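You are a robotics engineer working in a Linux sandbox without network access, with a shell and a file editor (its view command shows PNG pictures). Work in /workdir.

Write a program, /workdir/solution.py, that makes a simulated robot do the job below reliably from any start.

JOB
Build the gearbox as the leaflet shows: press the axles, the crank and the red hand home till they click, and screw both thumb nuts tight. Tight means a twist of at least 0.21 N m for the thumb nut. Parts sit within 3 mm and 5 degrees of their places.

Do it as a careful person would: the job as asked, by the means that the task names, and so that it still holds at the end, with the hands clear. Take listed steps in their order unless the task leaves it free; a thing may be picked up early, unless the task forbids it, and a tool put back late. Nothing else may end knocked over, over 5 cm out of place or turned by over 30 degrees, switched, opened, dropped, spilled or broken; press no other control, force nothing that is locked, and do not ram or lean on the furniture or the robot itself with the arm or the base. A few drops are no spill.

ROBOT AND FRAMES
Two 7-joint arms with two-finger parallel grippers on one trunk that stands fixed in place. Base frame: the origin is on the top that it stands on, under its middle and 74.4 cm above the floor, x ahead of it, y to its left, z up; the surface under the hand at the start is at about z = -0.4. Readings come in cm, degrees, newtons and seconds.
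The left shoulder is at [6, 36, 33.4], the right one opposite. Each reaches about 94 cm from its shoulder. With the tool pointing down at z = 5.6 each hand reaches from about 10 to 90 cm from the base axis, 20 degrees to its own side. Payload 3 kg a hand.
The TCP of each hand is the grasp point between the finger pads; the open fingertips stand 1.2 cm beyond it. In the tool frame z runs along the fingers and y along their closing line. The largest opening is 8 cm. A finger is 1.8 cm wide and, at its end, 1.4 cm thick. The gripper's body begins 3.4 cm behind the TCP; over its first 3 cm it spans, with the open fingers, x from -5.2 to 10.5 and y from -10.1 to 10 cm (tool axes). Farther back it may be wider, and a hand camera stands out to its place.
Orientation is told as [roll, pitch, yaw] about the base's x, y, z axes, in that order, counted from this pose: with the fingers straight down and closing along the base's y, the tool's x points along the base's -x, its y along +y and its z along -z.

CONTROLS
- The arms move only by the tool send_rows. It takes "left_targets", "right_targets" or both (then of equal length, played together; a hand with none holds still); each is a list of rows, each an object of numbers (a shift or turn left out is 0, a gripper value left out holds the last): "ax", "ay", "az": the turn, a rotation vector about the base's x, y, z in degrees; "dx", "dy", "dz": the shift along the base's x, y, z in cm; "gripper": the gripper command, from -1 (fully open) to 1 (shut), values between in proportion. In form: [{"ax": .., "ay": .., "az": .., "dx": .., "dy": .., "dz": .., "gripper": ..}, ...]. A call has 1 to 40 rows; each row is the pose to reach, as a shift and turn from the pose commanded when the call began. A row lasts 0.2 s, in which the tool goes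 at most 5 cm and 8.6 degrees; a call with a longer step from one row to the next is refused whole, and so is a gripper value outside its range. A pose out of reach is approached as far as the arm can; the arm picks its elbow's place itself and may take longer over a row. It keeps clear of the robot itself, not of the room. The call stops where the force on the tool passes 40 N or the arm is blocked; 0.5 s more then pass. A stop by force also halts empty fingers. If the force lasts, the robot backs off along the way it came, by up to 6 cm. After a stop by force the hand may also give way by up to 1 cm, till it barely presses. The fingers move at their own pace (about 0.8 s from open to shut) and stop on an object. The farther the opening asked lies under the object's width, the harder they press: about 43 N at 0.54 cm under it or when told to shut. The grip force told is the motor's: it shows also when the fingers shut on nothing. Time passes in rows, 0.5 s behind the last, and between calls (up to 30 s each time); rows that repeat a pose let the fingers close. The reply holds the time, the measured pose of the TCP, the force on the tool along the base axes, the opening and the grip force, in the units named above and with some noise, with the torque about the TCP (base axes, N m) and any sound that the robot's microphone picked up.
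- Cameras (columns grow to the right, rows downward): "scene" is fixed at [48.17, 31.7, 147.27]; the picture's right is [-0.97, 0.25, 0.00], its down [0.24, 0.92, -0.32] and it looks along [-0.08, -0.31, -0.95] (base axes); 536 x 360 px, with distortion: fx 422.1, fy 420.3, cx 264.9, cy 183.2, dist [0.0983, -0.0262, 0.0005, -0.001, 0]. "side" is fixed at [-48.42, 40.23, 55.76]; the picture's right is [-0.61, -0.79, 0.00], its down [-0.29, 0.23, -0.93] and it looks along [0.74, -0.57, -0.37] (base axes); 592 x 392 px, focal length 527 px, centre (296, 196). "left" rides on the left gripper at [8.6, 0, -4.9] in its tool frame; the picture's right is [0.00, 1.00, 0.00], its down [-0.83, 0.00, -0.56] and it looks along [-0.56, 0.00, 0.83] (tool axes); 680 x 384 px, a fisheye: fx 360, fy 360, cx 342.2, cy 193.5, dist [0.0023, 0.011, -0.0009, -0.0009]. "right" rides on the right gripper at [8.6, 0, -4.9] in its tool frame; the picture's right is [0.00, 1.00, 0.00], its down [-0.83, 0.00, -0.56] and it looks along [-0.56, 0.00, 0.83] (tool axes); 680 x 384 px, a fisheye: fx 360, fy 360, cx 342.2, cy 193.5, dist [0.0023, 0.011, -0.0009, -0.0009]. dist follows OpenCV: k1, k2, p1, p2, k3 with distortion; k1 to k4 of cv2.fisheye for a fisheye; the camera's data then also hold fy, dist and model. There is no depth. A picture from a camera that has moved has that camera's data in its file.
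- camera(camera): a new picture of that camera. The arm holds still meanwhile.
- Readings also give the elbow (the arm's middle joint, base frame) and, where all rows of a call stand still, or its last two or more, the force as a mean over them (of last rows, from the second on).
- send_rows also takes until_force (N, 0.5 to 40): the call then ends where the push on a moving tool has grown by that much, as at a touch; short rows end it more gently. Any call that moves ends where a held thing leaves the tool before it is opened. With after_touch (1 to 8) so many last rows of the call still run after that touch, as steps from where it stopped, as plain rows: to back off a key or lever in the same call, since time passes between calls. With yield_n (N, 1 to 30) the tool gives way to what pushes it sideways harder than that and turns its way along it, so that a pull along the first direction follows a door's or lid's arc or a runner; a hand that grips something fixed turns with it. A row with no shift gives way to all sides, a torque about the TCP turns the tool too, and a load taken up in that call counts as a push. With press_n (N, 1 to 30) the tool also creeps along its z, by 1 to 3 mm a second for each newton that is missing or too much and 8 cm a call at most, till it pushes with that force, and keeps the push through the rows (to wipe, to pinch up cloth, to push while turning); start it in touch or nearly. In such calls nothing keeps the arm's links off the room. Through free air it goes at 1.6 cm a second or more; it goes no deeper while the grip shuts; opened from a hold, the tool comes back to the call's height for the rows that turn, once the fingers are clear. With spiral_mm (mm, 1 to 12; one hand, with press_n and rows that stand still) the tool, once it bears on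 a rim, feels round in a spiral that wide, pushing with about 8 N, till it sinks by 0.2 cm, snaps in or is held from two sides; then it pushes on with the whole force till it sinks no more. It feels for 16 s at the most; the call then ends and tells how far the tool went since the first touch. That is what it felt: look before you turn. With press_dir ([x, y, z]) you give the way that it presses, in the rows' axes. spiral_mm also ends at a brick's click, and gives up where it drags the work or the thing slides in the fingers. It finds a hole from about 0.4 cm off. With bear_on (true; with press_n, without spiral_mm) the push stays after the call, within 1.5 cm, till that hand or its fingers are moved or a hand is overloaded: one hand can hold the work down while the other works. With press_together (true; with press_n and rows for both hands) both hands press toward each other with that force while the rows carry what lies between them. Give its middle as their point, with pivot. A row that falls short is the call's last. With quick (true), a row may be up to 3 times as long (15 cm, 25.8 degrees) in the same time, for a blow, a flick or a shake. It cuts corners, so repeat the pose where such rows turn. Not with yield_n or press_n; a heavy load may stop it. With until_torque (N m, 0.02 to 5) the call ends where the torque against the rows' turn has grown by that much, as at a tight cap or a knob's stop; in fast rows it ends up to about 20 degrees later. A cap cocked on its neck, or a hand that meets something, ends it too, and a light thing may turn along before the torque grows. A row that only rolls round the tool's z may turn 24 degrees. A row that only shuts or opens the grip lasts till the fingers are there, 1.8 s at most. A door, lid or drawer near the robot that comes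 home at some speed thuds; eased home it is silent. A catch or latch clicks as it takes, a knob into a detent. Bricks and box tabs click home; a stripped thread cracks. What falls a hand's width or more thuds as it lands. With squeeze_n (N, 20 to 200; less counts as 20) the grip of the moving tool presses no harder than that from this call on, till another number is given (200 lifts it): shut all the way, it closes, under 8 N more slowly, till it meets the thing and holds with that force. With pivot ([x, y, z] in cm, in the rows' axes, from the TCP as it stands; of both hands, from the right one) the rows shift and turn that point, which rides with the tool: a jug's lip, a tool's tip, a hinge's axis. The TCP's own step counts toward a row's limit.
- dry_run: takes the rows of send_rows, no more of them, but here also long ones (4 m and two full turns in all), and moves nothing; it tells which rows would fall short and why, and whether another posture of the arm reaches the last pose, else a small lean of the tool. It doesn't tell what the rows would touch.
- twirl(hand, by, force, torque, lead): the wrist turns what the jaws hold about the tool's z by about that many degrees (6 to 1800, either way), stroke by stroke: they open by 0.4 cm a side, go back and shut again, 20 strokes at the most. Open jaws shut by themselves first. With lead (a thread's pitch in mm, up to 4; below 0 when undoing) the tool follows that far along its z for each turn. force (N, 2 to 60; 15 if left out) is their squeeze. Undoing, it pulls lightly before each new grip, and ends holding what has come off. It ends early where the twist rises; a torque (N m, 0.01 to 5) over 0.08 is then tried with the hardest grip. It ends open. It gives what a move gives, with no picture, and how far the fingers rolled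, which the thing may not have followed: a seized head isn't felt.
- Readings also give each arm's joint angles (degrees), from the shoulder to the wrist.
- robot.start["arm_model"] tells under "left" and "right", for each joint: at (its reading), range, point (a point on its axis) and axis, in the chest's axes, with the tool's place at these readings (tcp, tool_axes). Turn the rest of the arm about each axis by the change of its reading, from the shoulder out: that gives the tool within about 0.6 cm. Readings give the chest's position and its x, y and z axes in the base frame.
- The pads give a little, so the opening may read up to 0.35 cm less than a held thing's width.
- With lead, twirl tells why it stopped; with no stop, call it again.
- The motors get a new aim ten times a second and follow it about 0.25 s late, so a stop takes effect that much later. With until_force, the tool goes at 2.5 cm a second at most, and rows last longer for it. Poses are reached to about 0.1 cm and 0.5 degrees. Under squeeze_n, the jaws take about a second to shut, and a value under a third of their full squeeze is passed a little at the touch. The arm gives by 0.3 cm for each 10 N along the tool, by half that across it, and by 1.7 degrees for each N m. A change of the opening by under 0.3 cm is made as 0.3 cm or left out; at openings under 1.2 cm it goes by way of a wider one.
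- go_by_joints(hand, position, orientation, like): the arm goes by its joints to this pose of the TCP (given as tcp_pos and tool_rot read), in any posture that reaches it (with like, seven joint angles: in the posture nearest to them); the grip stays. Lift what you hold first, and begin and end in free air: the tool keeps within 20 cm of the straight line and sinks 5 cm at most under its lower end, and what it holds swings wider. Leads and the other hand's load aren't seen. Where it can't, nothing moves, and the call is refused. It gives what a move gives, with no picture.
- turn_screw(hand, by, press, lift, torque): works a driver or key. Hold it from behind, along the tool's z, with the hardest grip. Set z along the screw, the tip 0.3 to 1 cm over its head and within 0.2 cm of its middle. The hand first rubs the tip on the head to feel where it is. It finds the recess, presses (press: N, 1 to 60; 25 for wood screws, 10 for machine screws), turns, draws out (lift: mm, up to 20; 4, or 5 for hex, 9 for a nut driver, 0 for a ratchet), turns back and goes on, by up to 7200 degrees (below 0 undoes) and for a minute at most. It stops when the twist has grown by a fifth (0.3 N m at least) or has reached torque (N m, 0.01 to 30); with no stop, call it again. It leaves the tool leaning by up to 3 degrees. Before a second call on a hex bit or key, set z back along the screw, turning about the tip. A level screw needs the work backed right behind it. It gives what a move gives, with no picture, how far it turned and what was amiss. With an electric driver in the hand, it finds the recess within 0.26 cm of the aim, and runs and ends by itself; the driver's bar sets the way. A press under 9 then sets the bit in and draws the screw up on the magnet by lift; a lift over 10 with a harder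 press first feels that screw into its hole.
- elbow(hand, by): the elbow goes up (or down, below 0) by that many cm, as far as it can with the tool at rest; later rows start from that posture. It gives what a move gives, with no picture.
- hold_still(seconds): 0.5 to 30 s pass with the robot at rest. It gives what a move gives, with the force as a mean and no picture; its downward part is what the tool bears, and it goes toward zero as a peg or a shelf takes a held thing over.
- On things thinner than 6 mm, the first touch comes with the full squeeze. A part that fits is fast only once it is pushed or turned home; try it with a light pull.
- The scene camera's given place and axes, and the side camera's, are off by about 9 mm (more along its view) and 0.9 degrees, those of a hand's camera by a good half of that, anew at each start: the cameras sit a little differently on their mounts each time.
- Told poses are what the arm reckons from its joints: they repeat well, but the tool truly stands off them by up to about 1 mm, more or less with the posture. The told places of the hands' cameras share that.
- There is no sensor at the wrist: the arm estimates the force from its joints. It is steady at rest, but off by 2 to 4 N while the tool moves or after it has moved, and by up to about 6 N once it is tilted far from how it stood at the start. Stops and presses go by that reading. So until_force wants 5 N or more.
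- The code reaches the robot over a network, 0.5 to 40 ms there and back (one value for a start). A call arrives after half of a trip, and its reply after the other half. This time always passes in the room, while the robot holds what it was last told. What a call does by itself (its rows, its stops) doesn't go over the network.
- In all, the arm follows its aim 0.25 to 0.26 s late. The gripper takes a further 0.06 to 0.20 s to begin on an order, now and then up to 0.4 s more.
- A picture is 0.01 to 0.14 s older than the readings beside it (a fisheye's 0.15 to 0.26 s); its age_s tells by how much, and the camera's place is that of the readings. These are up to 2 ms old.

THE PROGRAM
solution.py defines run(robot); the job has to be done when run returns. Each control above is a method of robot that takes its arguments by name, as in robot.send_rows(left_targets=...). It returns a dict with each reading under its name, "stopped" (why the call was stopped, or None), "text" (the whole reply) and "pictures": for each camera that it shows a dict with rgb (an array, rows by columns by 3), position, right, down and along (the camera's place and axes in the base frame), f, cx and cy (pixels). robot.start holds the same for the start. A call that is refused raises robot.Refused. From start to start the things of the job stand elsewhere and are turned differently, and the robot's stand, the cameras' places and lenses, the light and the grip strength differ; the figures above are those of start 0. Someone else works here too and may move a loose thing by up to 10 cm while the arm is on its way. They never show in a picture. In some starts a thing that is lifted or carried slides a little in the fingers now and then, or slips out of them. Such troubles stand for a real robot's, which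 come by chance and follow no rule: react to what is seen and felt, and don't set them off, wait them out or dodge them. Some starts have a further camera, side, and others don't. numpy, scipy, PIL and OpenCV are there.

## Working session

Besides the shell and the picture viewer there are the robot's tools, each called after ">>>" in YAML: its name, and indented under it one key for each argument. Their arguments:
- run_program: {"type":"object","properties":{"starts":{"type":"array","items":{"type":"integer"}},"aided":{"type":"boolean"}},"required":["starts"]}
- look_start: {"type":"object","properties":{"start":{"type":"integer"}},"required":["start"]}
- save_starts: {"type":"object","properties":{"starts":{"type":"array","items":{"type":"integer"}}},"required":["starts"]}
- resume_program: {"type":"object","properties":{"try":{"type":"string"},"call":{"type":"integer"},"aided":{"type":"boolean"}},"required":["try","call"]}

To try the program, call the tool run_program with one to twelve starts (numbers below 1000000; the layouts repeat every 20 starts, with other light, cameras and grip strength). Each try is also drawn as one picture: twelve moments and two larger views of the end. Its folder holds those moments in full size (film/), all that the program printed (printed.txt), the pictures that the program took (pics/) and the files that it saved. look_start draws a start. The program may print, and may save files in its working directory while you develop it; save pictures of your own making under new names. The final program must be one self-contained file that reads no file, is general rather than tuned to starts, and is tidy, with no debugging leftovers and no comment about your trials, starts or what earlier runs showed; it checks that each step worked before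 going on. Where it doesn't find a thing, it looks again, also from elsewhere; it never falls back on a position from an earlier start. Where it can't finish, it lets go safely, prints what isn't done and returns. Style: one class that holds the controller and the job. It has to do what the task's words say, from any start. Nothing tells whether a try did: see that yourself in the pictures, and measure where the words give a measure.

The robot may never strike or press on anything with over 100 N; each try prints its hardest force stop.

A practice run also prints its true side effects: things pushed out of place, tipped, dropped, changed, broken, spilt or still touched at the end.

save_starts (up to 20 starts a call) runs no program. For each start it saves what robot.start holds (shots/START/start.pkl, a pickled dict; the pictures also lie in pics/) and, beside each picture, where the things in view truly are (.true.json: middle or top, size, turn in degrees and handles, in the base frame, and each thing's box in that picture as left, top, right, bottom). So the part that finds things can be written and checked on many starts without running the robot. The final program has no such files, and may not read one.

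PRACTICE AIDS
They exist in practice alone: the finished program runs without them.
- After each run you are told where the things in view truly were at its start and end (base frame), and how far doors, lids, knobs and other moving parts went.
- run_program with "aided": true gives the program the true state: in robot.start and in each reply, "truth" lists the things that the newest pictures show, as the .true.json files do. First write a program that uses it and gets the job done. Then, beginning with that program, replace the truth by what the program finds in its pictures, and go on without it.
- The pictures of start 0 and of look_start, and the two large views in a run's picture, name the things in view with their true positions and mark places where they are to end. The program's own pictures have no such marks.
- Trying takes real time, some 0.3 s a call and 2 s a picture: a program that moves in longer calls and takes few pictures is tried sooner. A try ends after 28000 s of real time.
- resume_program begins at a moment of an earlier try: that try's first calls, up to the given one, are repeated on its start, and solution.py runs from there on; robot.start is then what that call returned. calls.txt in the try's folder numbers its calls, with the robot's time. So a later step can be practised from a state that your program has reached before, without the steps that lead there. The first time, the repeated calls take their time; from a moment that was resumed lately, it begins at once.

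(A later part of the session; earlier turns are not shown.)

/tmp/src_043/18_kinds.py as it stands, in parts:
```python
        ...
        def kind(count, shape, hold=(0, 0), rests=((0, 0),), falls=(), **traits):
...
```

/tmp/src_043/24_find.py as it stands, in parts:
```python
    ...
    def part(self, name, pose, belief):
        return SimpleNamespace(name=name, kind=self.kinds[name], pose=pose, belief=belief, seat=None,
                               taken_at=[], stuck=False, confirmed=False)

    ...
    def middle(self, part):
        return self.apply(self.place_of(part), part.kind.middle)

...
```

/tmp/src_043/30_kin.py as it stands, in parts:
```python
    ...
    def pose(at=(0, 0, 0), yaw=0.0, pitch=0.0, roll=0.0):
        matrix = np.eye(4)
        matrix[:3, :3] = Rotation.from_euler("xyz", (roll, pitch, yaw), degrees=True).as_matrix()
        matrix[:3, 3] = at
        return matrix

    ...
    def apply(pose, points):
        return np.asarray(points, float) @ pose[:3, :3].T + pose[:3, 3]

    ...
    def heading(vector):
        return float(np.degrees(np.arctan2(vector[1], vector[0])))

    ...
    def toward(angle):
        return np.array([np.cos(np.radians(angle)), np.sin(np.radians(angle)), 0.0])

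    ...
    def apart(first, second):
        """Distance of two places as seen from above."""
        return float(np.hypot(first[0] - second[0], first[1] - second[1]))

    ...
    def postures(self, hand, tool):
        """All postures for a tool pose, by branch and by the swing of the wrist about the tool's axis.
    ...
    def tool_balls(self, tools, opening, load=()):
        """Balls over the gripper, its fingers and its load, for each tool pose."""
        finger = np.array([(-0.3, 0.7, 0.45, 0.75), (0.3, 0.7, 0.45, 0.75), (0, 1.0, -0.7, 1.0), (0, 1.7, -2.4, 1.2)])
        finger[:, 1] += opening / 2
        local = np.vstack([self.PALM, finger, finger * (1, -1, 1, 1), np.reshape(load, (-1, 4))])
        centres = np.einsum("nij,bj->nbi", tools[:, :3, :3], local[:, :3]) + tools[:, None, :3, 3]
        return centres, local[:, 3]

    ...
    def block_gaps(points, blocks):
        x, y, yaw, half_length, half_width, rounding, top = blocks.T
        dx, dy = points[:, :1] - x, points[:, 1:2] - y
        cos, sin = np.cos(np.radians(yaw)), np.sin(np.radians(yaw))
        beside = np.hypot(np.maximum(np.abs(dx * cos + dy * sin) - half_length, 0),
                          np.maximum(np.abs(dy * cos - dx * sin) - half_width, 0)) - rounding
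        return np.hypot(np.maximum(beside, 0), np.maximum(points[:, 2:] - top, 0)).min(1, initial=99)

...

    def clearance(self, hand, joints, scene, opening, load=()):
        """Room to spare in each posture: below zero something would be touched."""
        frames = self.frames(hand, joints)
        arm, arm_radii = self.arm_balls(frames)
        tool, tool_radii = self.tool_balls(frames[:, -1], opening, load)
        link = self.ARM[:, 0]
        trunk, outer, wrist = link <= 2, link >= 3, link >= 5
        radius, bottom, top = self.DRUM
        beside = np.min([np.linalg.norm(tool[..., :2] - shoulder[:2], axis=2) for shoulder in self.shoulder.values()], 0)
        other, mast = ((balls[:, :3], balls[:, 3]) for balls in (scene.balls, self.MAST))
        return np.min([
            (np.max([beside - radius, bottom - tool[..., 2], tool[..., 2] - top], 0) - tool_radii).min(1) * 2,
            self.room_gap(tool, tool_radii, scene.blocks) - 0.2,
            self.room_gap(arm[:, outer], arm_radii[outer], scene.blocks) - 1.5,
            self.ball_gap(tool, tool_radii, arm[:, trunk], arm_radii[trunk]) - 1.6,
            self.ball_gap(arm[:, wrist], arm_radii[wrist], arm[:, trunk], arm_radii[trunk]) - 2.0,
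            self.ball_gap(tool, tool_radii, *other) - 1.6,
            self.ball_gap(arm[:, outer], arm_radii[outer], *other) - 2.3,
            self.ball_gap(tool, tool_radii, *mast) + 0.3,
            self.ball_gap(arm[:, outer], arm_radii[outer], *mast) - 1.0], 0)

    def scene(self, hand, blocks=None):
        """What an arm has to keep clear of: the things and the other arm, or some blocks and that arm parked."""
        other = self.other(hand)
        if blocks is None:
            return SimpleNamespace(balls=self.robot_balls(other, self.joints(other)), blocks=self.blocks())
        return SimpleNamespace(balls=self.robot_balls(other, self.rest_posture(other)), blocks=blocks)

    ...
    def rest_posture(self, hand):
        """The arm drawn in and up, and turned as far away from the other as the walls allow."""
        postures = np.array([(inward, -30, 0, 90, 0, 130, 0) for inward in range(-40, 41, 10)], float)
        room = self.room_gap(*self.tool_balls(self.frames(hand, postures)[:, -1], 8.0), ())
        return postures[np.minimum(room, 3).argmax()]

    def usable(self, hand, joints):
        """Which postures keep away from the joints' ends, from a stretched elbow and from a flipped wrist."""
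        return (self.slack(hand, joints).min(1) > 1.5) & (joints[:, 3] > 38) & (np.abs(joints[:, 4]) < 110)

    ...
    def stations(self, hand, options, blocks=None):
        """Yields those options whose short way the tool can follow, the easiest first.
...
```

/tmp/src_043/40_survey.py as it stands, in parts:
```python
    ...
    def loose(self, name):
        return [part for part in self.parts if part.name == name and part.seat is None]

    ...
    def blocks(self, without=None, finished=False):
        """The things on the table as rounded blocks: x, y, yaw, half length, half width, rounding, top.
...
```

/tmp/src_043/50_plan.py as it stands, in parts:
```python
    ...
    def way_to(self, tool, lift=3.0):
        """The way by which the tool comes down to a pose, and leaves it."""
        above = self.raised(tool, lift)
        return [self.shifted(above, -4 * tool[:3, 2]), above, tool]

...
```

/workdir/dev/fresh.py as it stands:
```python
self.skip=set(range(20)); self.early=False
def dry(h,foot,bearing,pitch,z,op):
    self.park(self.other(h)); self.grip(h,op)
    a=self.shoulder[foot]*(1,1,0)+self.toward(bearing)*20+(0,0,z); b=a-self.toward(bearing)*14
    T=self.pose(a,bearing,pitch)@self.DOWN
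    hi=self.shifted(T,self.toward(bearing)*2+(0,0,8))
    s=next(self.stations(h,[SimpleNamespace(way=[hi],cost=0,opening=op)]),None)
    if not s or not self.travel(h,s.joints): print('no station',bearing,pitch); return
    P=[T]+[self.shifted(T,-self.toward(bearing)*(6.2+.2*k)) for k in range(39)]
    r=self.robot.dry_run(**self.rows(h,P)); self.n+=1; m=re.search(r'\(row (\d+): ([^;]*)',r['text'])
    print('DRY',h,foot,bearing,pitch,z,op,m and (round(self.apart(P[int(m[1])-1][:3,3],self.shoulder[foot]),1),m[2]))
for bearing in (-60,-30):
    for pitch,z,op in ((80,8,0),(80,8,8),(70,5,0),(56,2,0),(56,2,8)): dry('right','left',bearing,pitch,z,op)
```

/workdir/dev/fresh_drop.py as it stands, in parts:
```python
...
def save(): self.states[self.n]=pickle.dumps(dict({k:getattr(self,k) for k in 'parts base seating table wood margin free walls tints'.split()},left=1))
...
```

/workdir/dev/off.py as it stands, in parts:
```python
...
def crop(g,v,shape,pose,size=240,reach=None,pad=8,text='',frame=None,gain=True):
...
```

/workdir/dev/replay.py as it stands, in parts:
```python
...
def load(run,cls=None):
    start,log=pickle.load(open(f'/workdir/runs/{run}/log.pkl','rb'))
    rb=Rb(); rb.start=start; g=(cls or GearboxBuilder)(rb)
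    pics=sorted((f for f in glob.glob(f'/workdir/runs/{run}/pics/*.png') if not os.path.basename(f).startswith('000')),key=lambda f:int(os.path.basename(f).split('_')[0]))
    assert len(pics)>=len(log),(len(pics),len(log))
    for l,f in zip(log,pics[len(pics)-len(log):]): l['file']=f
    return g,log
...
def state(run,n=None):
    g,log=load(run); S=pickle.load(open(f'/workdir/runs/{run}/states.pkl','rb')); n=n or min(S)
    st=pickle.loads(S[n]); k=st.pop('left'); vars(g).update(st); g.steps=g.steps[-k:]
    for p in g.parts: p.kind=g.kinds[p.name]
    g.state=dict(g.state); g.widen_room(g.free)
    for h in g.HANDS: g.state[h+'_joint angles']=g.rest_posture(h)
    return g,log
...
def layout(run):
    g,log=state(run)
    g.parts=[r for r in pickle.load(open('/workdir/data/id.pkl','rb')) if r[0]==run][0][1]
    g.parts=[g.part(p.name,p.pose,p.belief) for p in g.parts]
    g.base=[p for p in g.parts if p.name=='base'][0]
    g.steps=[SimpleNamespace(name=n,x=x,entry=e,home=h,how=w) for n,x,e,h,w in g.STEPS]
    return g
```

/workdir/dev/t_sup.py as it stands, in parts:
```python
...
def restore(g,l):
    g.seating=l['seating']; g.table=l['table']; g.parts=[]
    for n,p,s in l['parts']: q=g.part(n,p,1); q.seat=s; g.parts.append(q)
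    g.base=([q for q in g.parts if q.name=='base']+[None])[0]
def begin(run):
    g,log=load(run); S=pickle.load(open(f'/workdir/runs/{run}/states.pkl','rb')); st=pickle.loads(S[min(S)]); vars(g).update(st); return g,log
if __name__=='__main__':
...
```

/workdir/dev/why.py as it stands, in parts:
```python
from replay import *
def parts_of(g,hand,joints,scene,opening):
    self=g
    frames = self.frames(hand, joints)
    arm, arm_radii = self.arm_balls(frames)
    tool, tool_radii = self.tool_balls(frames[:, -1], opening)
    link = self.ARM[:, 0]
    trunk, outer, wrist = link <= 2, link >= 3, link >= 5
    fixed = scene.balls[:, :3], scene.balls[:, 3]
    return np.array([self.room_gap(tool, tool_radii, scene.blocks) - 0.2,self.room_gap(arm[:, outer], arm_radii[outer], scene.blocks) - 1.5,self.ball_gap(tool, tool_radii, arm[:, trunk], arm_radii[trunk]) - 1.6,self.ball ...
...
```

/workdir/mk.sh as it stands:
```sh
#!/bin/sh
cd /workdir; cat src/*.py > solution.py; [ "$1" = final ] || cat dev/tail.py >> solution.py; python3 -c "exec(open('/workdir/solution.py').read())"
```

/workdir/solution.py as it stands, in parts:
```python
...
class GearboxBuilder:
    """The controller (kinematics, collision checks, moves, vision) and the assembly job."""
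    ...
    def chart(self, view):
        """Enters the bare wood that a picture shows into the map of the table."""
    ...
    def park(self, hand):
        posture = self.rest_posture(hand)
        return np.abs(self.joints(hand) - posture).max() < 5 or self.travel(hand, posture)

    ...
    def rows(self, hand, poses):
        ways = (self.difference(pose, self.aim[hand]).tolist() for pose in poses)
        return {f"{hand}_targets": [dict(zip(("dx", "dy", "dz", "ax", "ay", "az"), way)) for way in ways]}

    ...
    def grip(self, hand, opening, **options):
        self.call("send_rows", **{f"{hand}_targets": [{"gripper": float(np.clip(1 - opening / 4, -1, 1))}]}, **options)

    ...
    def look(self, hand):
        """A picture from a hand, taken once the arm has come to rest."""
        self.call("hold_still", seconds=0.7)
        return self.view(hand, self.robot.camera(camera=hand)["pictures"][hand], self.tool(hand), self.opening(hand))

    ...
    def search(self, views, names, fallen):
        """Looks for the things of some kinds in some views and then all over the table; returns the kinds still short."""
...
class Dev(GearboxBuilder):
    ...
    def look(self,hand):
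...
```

```bash
cd /workdir && echo 'def run(robot):
    print(robot.start["right_joint angles"])' > solution.py; ls runs/044_start31/film; sed -n '78,110p' runs/044_start31/calls.txt | tr '\n' ';'
```

```text
00_0s.png
01_12s.png
02_23s.png
03_41s.png
04_54s.png
05_66s.png
06_78s.png
07_88s.png
08_102s.png
09_132s.png
10_148s.png
11_157s.png
78 104.7 s send_rows;79 105.8 s send_rows;80 115.5 s send_rows;81 118.7 s go_by_joints;82 120.6 s go_by_joints;83 120.6 s dry_run;84 122.0 s send_rows;85 123.0 s go_by_joints;86 124.0 s go_by_joints;87 124.0 s dry_run;88 125.4 s send_rows;89 126.4 s go_by_joints;90 132.2 s go_by_joints;91 132.2 s dry_run;92 133.0 s send_rows;93 134.3 s send_rows;94 135.4 s go_by_joints;95 135.4 s dry_run;96 137.0 s send_rows;97 138.5 s send_rows;98 139.8 s send_rows;99 143.9 s go_by_joints;100 147.8 s go_by_joints;101 147.8 s dry_run;102 148.6 s send_rows;103 149.6 s go_by_joints;104 149.6 s dry_run;105 151.1 s send_rows;106 151.9 s go_by_joints;107 151.9 s dry_run;108 154.5 s go_by_joints;109 157.0 s go_by_joints;
```

View /workdir/runs/044_start31/film.png

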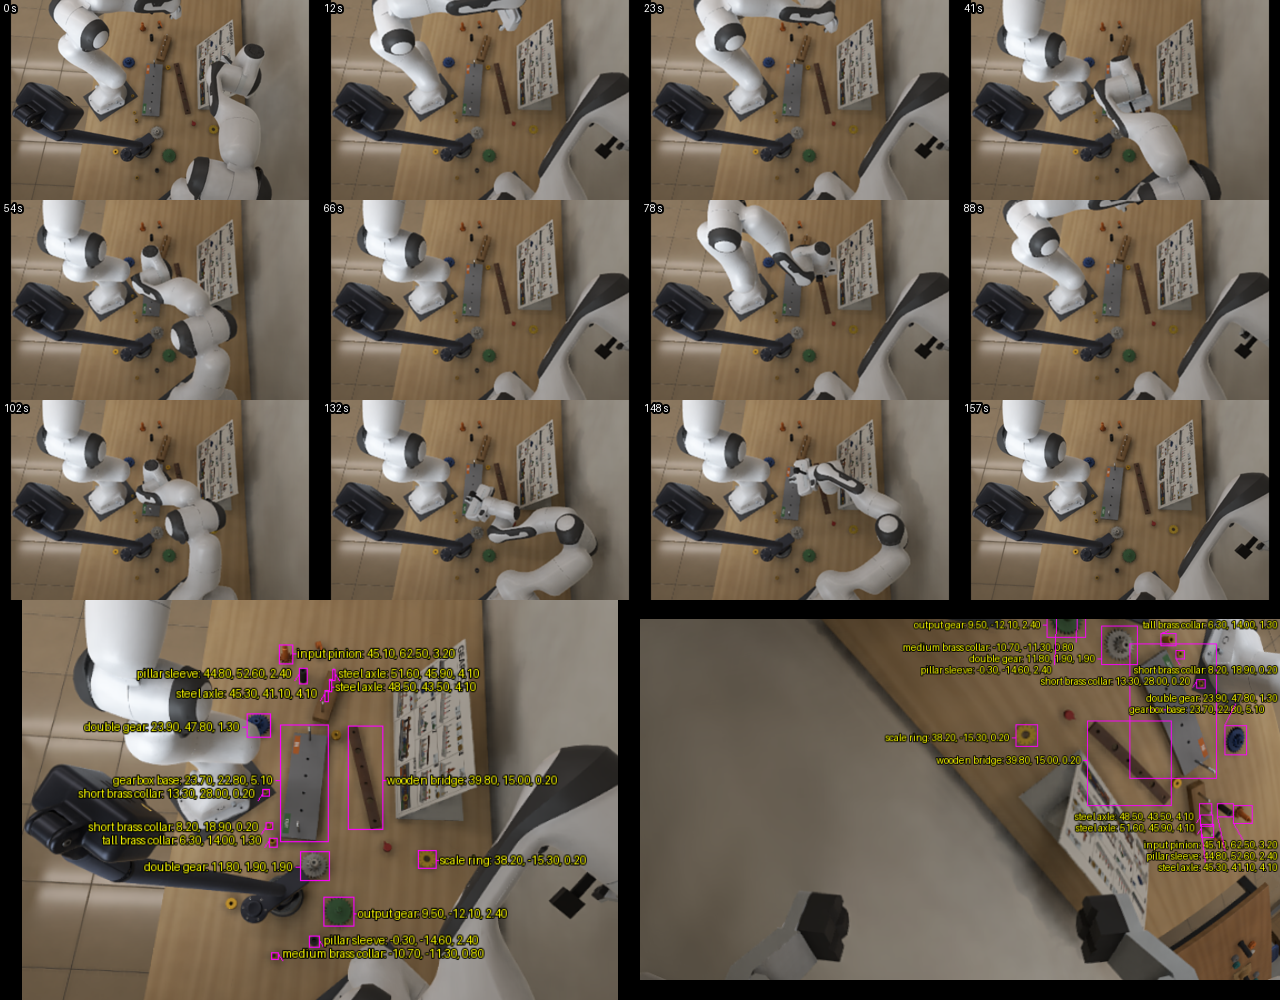

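```bash
cd /workdir && python3 -c "
from PIL import Image
fs=['08_102s','09_132s','10_148s','11_157s']
ims=[Image.open(f'runs/044_start31/film/{f}.png') for f in fs]; print(ims[0].size)
w,h=ims[0].size
W=Image.new('RGB',(4*330,560))
for i,im in enumerate(ims): W.paste(im.crop((int(w*.36),int(h*.2),int(w*.6),int(h*.8))).resize((330,560),Image.LANCZOS),(330*i,0))
W.save('v/a.png')"
```

```text
(640, 400)
```

View /workdir/v/a.png

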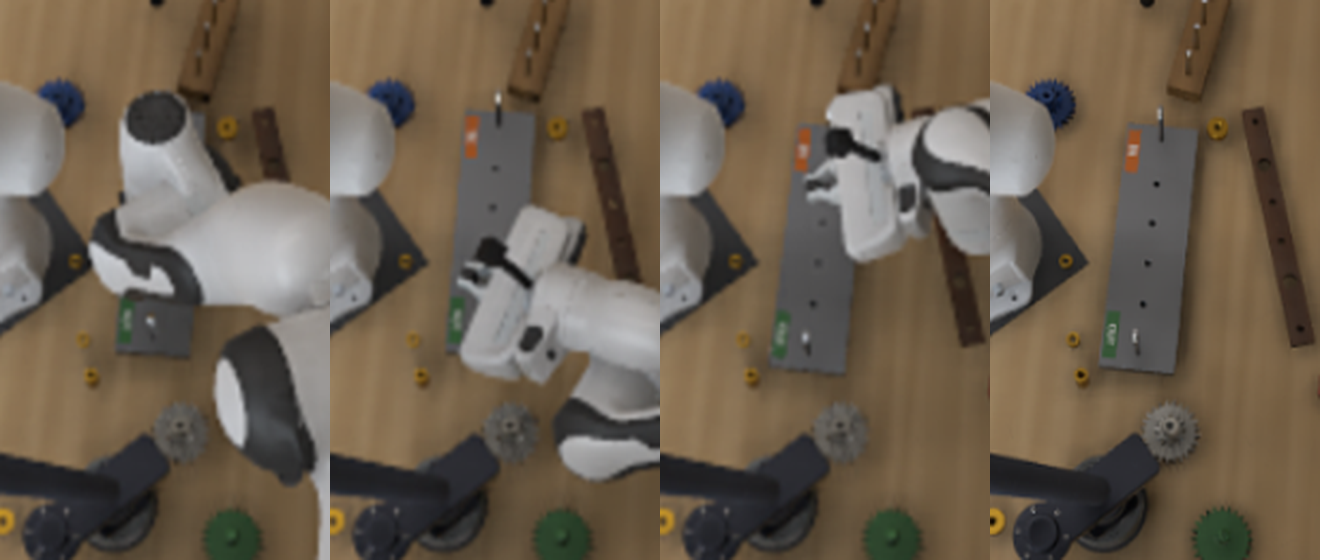

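```bash
cd /workdir && ./mk.sh && cat > dev/t_drag.py <<'EOF'
from t_sup import *
from multiprocessing import Pool
def setup(run):
    g,log=begin(run); restore(g,log[-1]); g.state=dict(g.state)
    for h in g.HANDS: g.state[h+'_joint angles']=g.rest_posture(h)
    return g
def opts(g,part,out):
    corners=g.apply(part.pose,part.kind.corners); top=np.r_[g.middle(part)[:2],corners[:,2].max()]+out
    for yaw,tilt,side in product(range(0,360,10),g.TILTS+(60,),(0,1,-1)):
        tool=g.pose(top,yaw,tilt)@g.DOWN@g.pose((.8*np.sign(tilt),4.7*side,-1.2))
        yield SimpleNamespace(way=g.way_to(tool,.4),opening=8*abs(side),cost=abs(tilt)/50,d=(yaw,tilt,side))
def test(a):
    run,at=a; g=setup(run); part=min(g.loose('short collar'),key=lambda p:min(g.apart(p.pose[:3,3],s) for s in g.shoulder.values()))
    foot=min(g.shoulder.values(),key=lambda s:g.apart(part.pose[:3,3],s))
    if at: part.pose[:2,3]=(foot+at[0]*g.toward(at[1]))[:2]
    t=time.time(); b=g.blocks(part); o=[]; rad=g.toward(g.heading(part.pose[:3,3]-foot))
    for out in (0,.5):
        S=[s for h in g.HANDS for s in g.stations(h,list(opts(g,part,out*rad)),b)]
        o+=[len(S),[(s.hand[0],s.d,round(float(s.cost),1)) for s in sorted(S,key=lambda s:s.cost)[:2]]]
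    return f'{run} {at} {o} {time.time()-t:.0f}s'
if __name__=='__main__':
    for o in Pool(2).imap(test,[('037_start31',None)]+[('043_start107',(r,b)) for r in (11.3,10.6,10.2) for b in (90,50,0,-50)]): print(o,flush=True)
EOF
sed -i 's/def begin(run):/def begin(run):\n    if run=="037_start31":\n        g,log=load(run); vars(g).update({k:v for k,v in vars(layout("027_start31")).items() if k in ("wood","margin","free","walls","backward")}); return g,log/' dev/t_sup.py; OMP_NUM_THREADS=1 python3 dev/t_drag.py
```

```text
multiprocessing.pool.RemoteTraceback: 
"""
Traceback (most recent call last):
  File "/workdir/dev/t_drag.py", line 13, in test
    run,at=a; g=setup(run); part=min(g.loose('short collar'),key=lambda p:min(g.apart(p.pose[:3,3],s) for s in g.shoulder.values()))
                                 ~~~^^^^^^^^^^^^^^^^^^^^^^^^^^^^^^^^^^^^^^^^^^^^^^^^^^^^^^^^^^^^^^^^^^^^^^^^^^^^^^^^^^^^^^^^^^^^^^^^
ValueError: min() iterable argument is empty
"""

The above exception was the direct cause of the following exception:

Traceback (most recent call last):
  File "/workdir/dev/t_drag.py", line 22, in <module>
    for o in Pool(2).imap(test,[('037_start31',None)]+[('043_start107',(r,b)) for r in (11.3,10.6,10.2) for b in (90,50,0,-50)]): print(o,flush=True)
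             ~~~~~~~~~~~~^^^^^^^^^^^^^^^^^^^^^^^^^^^^^^^^^^^^^^^^^^^^^^^^^^^^^^^^^^^^^^^^^^^^^^^^^^^^^^^^^^^^^^^^^^^^^^^^^^^^^^^
ValueError: min() iterable argument is empty
```

```bash
cd /workdir && python3 - <<'EOF'
s=open('dev/t_drag.py').read()
s=s.replace("def setup(run):\n","def setup(run):\n    if run.startswith('02'): return layout(run)\n").replace("037_start31","027_start31")
open('dev/t_drag.py','w').write(s)
s=open('dev/t_sup.py').read()
i=s.index('    if run=="037'); j=s.index('    g,log=load(run); S=')
open('dev/t_sup.py','w').write(s[:i]+s[j:])
EOF
OMP_NUM_THREADS=1 python3 dev/t_drag.py
```

```text
027_start31 None [0, [], 0, []] 9s
043_start107 (11.3, 90) [8, [('r', (70, 60, -1), 1.9), ('r', (80, 60, -1), 2.2)], 14, [('r', (40, 60, 0), 1.7), ('r', (70, 60, -1), 2.0)]] 14s
043_start107 (11.3, 50) [69, [('r', (50, 56, 0), 1.2), ('r', (50, 60, 0), 1.3)], 97, [('r', (50, 56, 0), 1.2), ('r', (40, 56, 0), 1.3)]] 14s
043_start107 (11.3, 0) [61, [('r', (0, 56, 0), 1.2), ('r', (0, 60, 0), 1.3)], 86, [('r', (0, 56, 0), 1.2), ('r', (10, 56, 0), 1.3)]] 12s
043_start107 (11.3, -50) [0, [], 1, [('r', (0, 60, 0), 1.5)]] 6s
043_start107 (10.6, 90) [0, [], 2, [('r', (80, 60, -1), 2.1), ('r', (60, 41, 1), 3.2)]] 14s
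043_start107 (10.6, 50) [0, [], 21, [('r', (50, 60, 0), 1.3), ('r', (40, 60, -1), 1.3)]] 14s
043_start107 (10.6, 0) [0, [], 20, [('r', (0, 60, 0), 1.3), ('r', (10, 60, 1), 1.3)]] 12s
043_start107 (10.6, -50) [0, [], 0, []] 7s
043_start107 (10.2, 90) [0, [], 0, []] 15s
043_start107 (10.2, 50) [0, [], 0, []] 14s
043_start107 (10.2, 0) [0, [], 0, []] 12s
043_start107 (10.2, -50) [0, [], 0, []] 7s
```

```bash
cd /workdir && cat > dev/t_drag2.py <<'EOF'
from t_drag import *
import inspect,textwrap
src=open('/workdir/src/30_kin.py').read(); i=src.index('    def clearance'); j=src.index('    def scene')
exec(textwrap.dedent(src[i:j]).replace('def clearance','def parts_of').replace('return np.min([','return np.array([').replace('- 1.0], 0)','- 1.0])'))
g=setup('027_start31'); part=min(g.loose('short collar'),key=lambda p:g.apart(p.pose[:3,3],g.shoulder['left'])); b=g.blocks(part); print(part.pose[:3,3],g.table,g.base.pose[:3,3])
rad=g.toward(g.heading(part.pose[:3,3]-g.shoulder['left']))
print('drum room armroom tool-trunk wrist-trunk tool-other arm-other tool-mast arm-mast')
for h in g.HANDS:
    sc=g.scene(h,b); R=[]
    for o in opts(g,part,.5*rad):
        J=g.postures(h,o.way[-1])[0]; J=J[g.usable(h,J)]
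        if len(J):
            c=parts_of(g,h,J,sc,o.opening); k=c.min(0).argmax(); R.append((c[:,k].min(),o.d,c[:,k].round(1),J[k].round()))
    for r in sorted(R,key=lambda r:-r[0])[:7]: print(h,*r[1:])
EOF
OMP_NUM_THREADS=1 python3 dev/t_drag2.py
```

```text
[13.274 28.127 -0.237] -0.21702953564572736 [25.13  24.416 -0.218]
drum room armroom tool-trunk wrist-trunk tool-other arm-other tool-mast arm-mast
left (110, -32, -1) [-0.  -0.6  4.2  1.5  2.8 42.5 35.7 16.  16.6] [ -59.   49.   68.  172.  -84.   73. -150.]
left (120, -32, -1) [ 0.1 -0.6  5.6  1.4  2.9 43.  37.8 16.7 18.5] [ 101.  -80. -115.  172.  -95.  104. -146.]
left (150, -32, 1) [ 0.1 -0.6  1.   1.4  3.4 37.  35.6  9.4 13.6] [ 116.  -70. -120.  172.  -85.   76. -113.]
left (300, 50, 1) [ 0.3 -0.6  3.1  1.8  2.7 41.7 21.7 14.7  1.1] [124.  43. -53. 164.  43.  56. -45.]
left (290, 50, 1) [ 0.3 -0.6  1.5  1.8  2.6 40.9 23.7 13.4 -0.3] [149.  69. -58. 162.  63.  76. -62.]
left (280, 41, 1) [ 0.4 -0.8  1.   1.7 -0.6 41.2 26.4 13.9  4.3] [130.  32. -53. 172.  34.  36. -44.]
left (270, 41, 1) [-0.8 -0.8 -0.6  0.8  7.2 41.1 29.8 13.6  9.6] [ 37.  13.  11. 172. -48.  40.   7.]
right (110, -32, -1) [-0.  -0.6 -0.3 45.4 21.9  1.5  4.  16.   6.6] [-132.  -51. -151.  114.   -5.   -5.  -42.]
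right (120, -32, -1) [ 0.1 -0.6  1.7 45.7 24.   1.4  0.3 16.7 10. ] [ 50.  51.  31. 110.  24.   4. -77.]
right (140, -32, 1) [-0.4 -0.6  0.3 39.1 22.2  1.4  2.7  9.2  6.1] [ 46.  47.  38. 121.  26.   7. -95.]
right (150, -32, 1) [ 0.1 -0.6  1.  38.9 21.3  1.4  3.9  9.4  7.5] [ 38.  50.  42. 120.   4.  14. -88.]
right (290, 50, 1) [ 0.3 -0.6  1.  42.3 24.   1.4  1.4 13.4  7.9] [-157.  -78. -117.  113.   38.  -22.   67.]
right (300, 50, 1) [ 0.3 -0.6  1.8 43.1 24.7  0.8  1.2 14.7 10.3] [ 27.  70.  57. 110.  44.  -7.  62.]
right (280, 41, 1) [ 0.4 -0.8  1.  43.5 23.7  0.9  1.3 13.9  5.8] [-143.  -63. -130.  115.   36.  -24.   95.]
```

```bash
cd /workdir && cat > dev/t_drag3.py <<'EOF'
from t_drag import *
g=setup('027_start31'); part=min(g.loose('short collar'),key=lambda p:g.apart(p.pose[:3,3],g.shoulder['left'])); b=g.blocks(part)
rad=g.toward(g.heading(part.pose[:3,3]-g.shoulder['left']))
for o in opts(g,part,.5*rad):
    if o.d[0] in range(280,341,10) and o.d[1]>45:
        C,R=g.tool_balls(np.array(o.way[-1:]),o.opening); G=np.array([g.block_gaps(C[0],b[k:k+1])-R for k in range(len(b))]); k,i=np.unravel_index(G.argmin(),G.shape)
        beside=np.linalg.norm(C[0][:,:2]-g.shoulder['left'][:2],axis=1); dr=(np.max([beside-10.42,3-C[0][:,2]],0)-R).min()
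        print(o.d,G.min().round(2),b[k].round(1)[[0,1,6]],i,C[0][i].round(1),'drum',dr.round(2))
EOF
OMP_NUM_THREADS=1 python3 dev/t_drag3.py | awk '$NF>-0.15'
```

```text
(280, 50, 1) -0.65 [25.1 24.4  1.5] 27 [22.9 29.1  1.6] drum 0.16
(280, 56, 1) -0.7 [25.1 24.4  1.5] 25 [18.3 21.1  1. ] drum 0.16
(280, 60, 0) -1.11 [25.1 24.4  1.5] 22 [15.1 19.3  2.6] drum 0.07
(280, 60, 1) -1.11 [25.1 24.4  1.5] 22 [19.7 20.1  2.6] drum 0.16
(290, 50, 1) -0.44 [25.1 24.4  1.5] 25 [19.4 22.1  1.8] drum 0.16
(290, 56, 1) -0.7 [25.1 24.4  1.5] 25 [19.4 22.   1. ] drum 0.16
(290, 60, 0) -1.11 [25.1 24.4  1.5] 22 [16.6 19.7  2.6] drum 0.16
(290, 60, 1) -1.11 [25.1 24.4  1.5] 22 [21.  21.3  2.6] drum 0.16
(290, 60, -1) -0.87 [25.1 24.4  1.5] 22 [12.1 18.   2.6] drum -0.1
(300, 50, 1) -0.44 [25.1 24.4  1.5] 25 [20.3 23.2  1.8] drum 0.16
(300, 56, 1) -0.7 [25.1 24.4  1.5] 25 [20.3 23.1  1. ] drum 0.16
(300, 60, 0) -1.21 [15.7 13.4 10.6] 18 [13.9 14.2  8.6] drum 0.16
(300, 60, 1) -1.11 [25.1 24.4  1.5] 22 [22.  22.6  2.6] drum 0.16
(300, 60, -1) -1.11 [25.1 24.4  1.5] 22 [13.9 17.9  2.6] drum 0.16
(310, 56, 0) -1.67 [15.7 13.4 10.6] 18 [15.9 14.9  9.4] drum -0.05
(310, 56, 1) -0.7 [25.1 24.4  1.5] 25 [21.  24.4  1. ] drum 0.16
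(310, 56, -1) -0.7 [25.1 24.4  1.5] 25 [13.8 18.3  1. ] drum 0.16
(310, 60, 0) -1.99 [15.7 13.4 10.6] 18 [16.3 14.5  8.6] drum 0.16
(310, 60, 1) -1.11 [25.1 24.4  1.5] 22 [22.8 24.2  2.6] drum 0.16
(310, 60, -1) -1.11 [25.1 24.4  1.5] 22 [15.6 18.1  2.6] drum 0.16
(320, 56, 1) -0.7 [25.1 24.4  1.5] 25 [21.5 25.7  1. ] drum 0.05
(320, 56, -1) -1.57 [15.7 13.4 10.6] 18 [15.1 11.9  9.4] drum 0.16
(320, 60, 0) -1.11 [25.1 24.4  1.5] 22 [20.2 22.2  2.6] drum 0.16
(320, 60, 1) -1.11 [25.1 24.4  1.5] 22 [23.2 25.8  2.6] drum 0.16
(320, 60, -1) -1.33 [15.7 13.4 10.6] 18 [15.5 11.5  8.6] drum 0.16
(330, 50, -1) -1.87 [15.7 13.4 10.6] 9 [14.2 13.4  8.3] drum 0.16
(330, 56, -1) -2.46 [15.7 13.4 10.6] 9 [14.9 13.1  7.4] drum 0.16
(330, 60, 0) -1.11 [25.1 24.4  1.5] 22 [21.1 23.4  2.6] drum 0.16
(330, 60, 1) -1.11 [25.1 24.4  1.5] 22 [23.4 27.5  2.6] drum 0.16
(330, 60, -1) -2.66 [15.7 13.4 10.6] 9 [15.2 12.8  6.8] drum 0.16
(340, 50, -1) -2.38 [15.7 13.4 10.6] 9 [16.7 13.8  8.3] drum 0.16
(340, 56, -1) -1.75 [15.7 13.4 10.6] 9 [17.4 13.5  7.4] drum 0.16
(340, 60, 0) -1.11 [25.1 24.4  1.5] 22 [21.7 24.8  2.6] drum 0.16
(340, 60, -1) -1.35 [15.7 13.4 10.6] 0 [14.5 13.9  4.9] drum 0.16
```

```bash
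cd /workdir && ./mk.sh final && cat >> solution.py <<'EOF'
def run(robot):
    self=GearboxBuilder(robot)
    for h in self.HANDS: self.chart(self.look(h))
    for h in self.HANDS: self.park(h); self.grip(h,0)
    for h in self.HANDS:
      for bearing in (-80,-50,-20,20,60):
        b=bearing*self.SIDE[h]; o=[]
        for z in (0.5,1.5,2,2.5,3,3.5,4,5,7,9):
            def P(r,z,pitch=72):
                T=self.pose((0,0,0),b,pitch)@self.DOWN; T[:3,3]=self.shoulder[h]*(1,1,0)+self.toward(b)*r+(0,0,z)-T[:3,:3]@(.9,0,1.2); return T
            R=11-.12*np.arange(36)
            r=robot.dry_run(**self.rows(h,[P(40,35,20),P(35,10,40),P(22,z),P(14,z)]+[P(x,z) for x in R])); m=re.search(r'\(row (\d+): ([^;]*)',r['text'])
            o.append('free' if not m else f'{R[int(m[1])-5]:.1f}'+'?'*('body' not in m[2]) if int(m[1])>4 else 'early'+m[1])
        print(h,b,*o)
EOF
```

```text
(no output)
```

>>> resume_program:
  try: "044_start31"
  call: 0
  aided: true

```text
refused: call: 1 to 109 in that try
```

>>> run_program:
  starts: [31]
  aided: true

```text
start 31: the program ran to its end; ended at 13 s after 108 calls; force stops 0; side effects: none; picture: runs/045_start31/film.png
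truly, at the start (base frame, cm): gearbox base middle [25.1, 24.3, 5.1], turned -130.0 degrees; short brass collar middle [13.3, 28.0, 0.2], turned -107.0 degrees; short brass collar middle [8.2, 18.9, 0.2], turned -35.0 degrees; medium brass collar middle [-10.7, -11.3, 0.8], turned -155.0 degrees; tall brass collar middle [6.3, 14.0, 1.3], turned -20.0 degrees; input pinion middle [45.1, 62.5, 3.2], turned -134.0 degrees; double gear middle [11.8, 1.9, 1.9], turned -37.0 degrees; double gear middle [23.9, 47.8, 1.3], turned -88.0 degrees; output gear middle [9.5, -12.1, 2.4], turned 30.0 degrees; pillar sleeve middle [44.8, 52.6, 2.4], turned -64.0 degrees; pillar sleeve middle [-0.3, -14.6, 2.4], turned -143.0 degrees; wooden bridge middle [39.8, 15.0, 0.2], turned -116.0 degrees; scale ring middle [38.2, -15.3, 0.2], turned -145.0 degrees; steel axle middle [51.6, 45.9, 4.1], turned 127.0 degrees; steel axle middle [48.5, 43.5, 4.1], turned 127.0 degrees; steel axle middle [45.3, 41.1, 4.1], turned 127.0 degrees
truly, at the end (base frame, cm): gearbox base middle [25.1, 24.3, 5.1], turned -130.0 degrees; short brass collar middle [13.3, 28.0, 0.2], turned -107.0 degrees; short brass collar middle [8.2, 18.9, 0.2], turned -35.0 degrees; medium brass collar middle [-10.7, -11.3, 0.8], turned -155.0 degrees; tall brass collar middle [6.3, 14.0, 1.3], turned -20.0 degrees; input pinion middle [45.1, 62.5, 3.2], turned -134.0 degrees; double gear middle [11.8, 1.9, 1.9], turned -37.0 degrees; double gear middle [23.9, 47.8, 1.3], turned -88.0 degrees; output gear middle [9.5, -12.1, 2.4], turned 30.0 degrees; pillar sleeve middle [44.8, 52.6, 2.4], turned -64.0 degrees; pillar sleeve middle [-0.3, -14.6, 2.4], turned -143.0 degrees; wooden bridge middle [39.8, 15.0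, 0.2], turned -116.0 degrees; scale ring middle [38.2, -15.3, 0.2], turned -145.0 degrees; steel axle middle [51.6, 45.9, 4.1], turned 127.0 degrees; steel axle middle [48.5, 43.5, 4.1], turned 127.0 degrees; steel axle middle [45.3, 41.1, 4.1], turned 127.0 degrees
left -80 early3 early3 early3 early3 early3 early3 early3 early3 early3 early3
left -50 7.0 7.0 7.0 8.0 9.4 10.2 10.2 10.2 10.2 10.2
left -20 6.9 6.9 6.9 7.9 9.4 10.0 10.0 10.0 10.0 10.0
left 20 free free free 7.5 9.0 9.7 9.7 9.7 9.7 9.7
left 60 free free free 6.9 8.4 9.1 9.1 9.1 9.1 9.1
right 80 early3 early3 early3 early3 early3 early3 early3 early3 early3 early3
right 50 7.0 7.0 7.0 8.0 9.6 10.2 10.2 10.2 10.2 10.2
right 20 6.9 6.9 6.9 8.0 9.4 10.2 10.2 10.2 10.2 10.2
right -20 free free free 7.5 9.0 9.7 9.7 9.7 9.7 9.7
right -60 free free free 6.9 8.4 9.1 9.1 9.1 9.1 9.1
```

```bash
cd /workdir && for f in runs/0{39,4}*/printed.txt; do python3 - $f <<'EOF'
import sys,re
L=open(sys.argv[1]).read().split('\n'); n=0; last=None; look=0; out=[]; prev=None
for l in L:
    m=re.match(r'    #(\d+) look',l)
    if m: look=int(m[1])
    if l.startswith('  located'): last=l.split('->')[1]
    if 'no hand got' in l:
        name=l.split('the ')[-1]
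        if name!=prev: out.append(f'{look} {name} {last}')
        else: out[-1]+='+'
        prev=name
    if l.startswith('STEP'): prev=None
for o in out: print(sys.argv[1].split('/')[1],o)
EOF
done; grep -v '^    #' runs/043_start100/printed.txt | awk '/^STEP 16/,/^STEP 18/' | cut -c1-150
```

```text
042_start13 679 bridge.  [ 9.73  5.17 -0.08] up 1.0 belief 0.89++++++++++++++
042_start16 778 bridge.  [ 28.34 -13.49   1.18] up 1.0 belief 0.9+++++++++++++++
043_start100 625 nut.  [65.73  9.71 -0.54] up 1.0 belief 0.91
043_start107 282 short collar.  [ 13.02 -27.18  -0.45] up 1.0 belief 0.91++++++++++++++
STEP 16 # 592 nut -14.48 t 938.4 real 1616 base [ 25.74 -18.6   -0.34] -88.78
  pick nut left [53.32 12.24 -0.33] tilt 0 w 3.0 cost 0.03 [ 27.  22.   0. 131.  -0.  27. -61.]
  agree pick 0.96
  picked: op 2.92 held [-0.05  0.    1.58]
Setback: the nut slipped.
  located nut [53.3  12.33  6.66] -> [65.73  9.71 -0.54] up 1.0 belief 0.91
Setback: no hand got at the nut.
  located nut [56.97  7.63 -0.54] -> [69.72 17.04 -0.55] up 1.0 belief 0.9
  pick nut left [69.72 17.04 -0.55] tilt 20 w 3.0 cost 0.85 [-2. 45. 15. 92. 10. 52. 63.]
  agree pick 0.97
  picked: op 2.89 held [-0.47  0.    1.74]
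  feel -14.48 9.95 -> 0.78
  free turn 120
  free turn 120
  feel -14.48 9.95 -> 0.0
STEP 17 # 785 nut 14.48 t 1385.1 real 2808 base [ 25.66 -18.59  -0.34] -88.61
  pick nut right [ 32.07 -45.49  -0.32] tilt 32 w 3.0 cost 0.95 [ -6.   8. -12. 152.  -1.  52.  -4.]
  agree pick 0.92
  picked: op 2.92 held [-0.79  0.    1.63]
  feel 14.48 9.95 -> 0.828
Setback: the arm did not get there.
  feel 14.48 9.95 -> 0.828
  free turn 48
  free turn 48
  base moved [-0.06 -0.17 -0.3 ]
  feel 14.48 9.95 -> 0.108
STEP 18 # 1023 crank -8.175 t 1870.9 real 4036 base [ 25.64 -18.83  -0.34] -88.93
```

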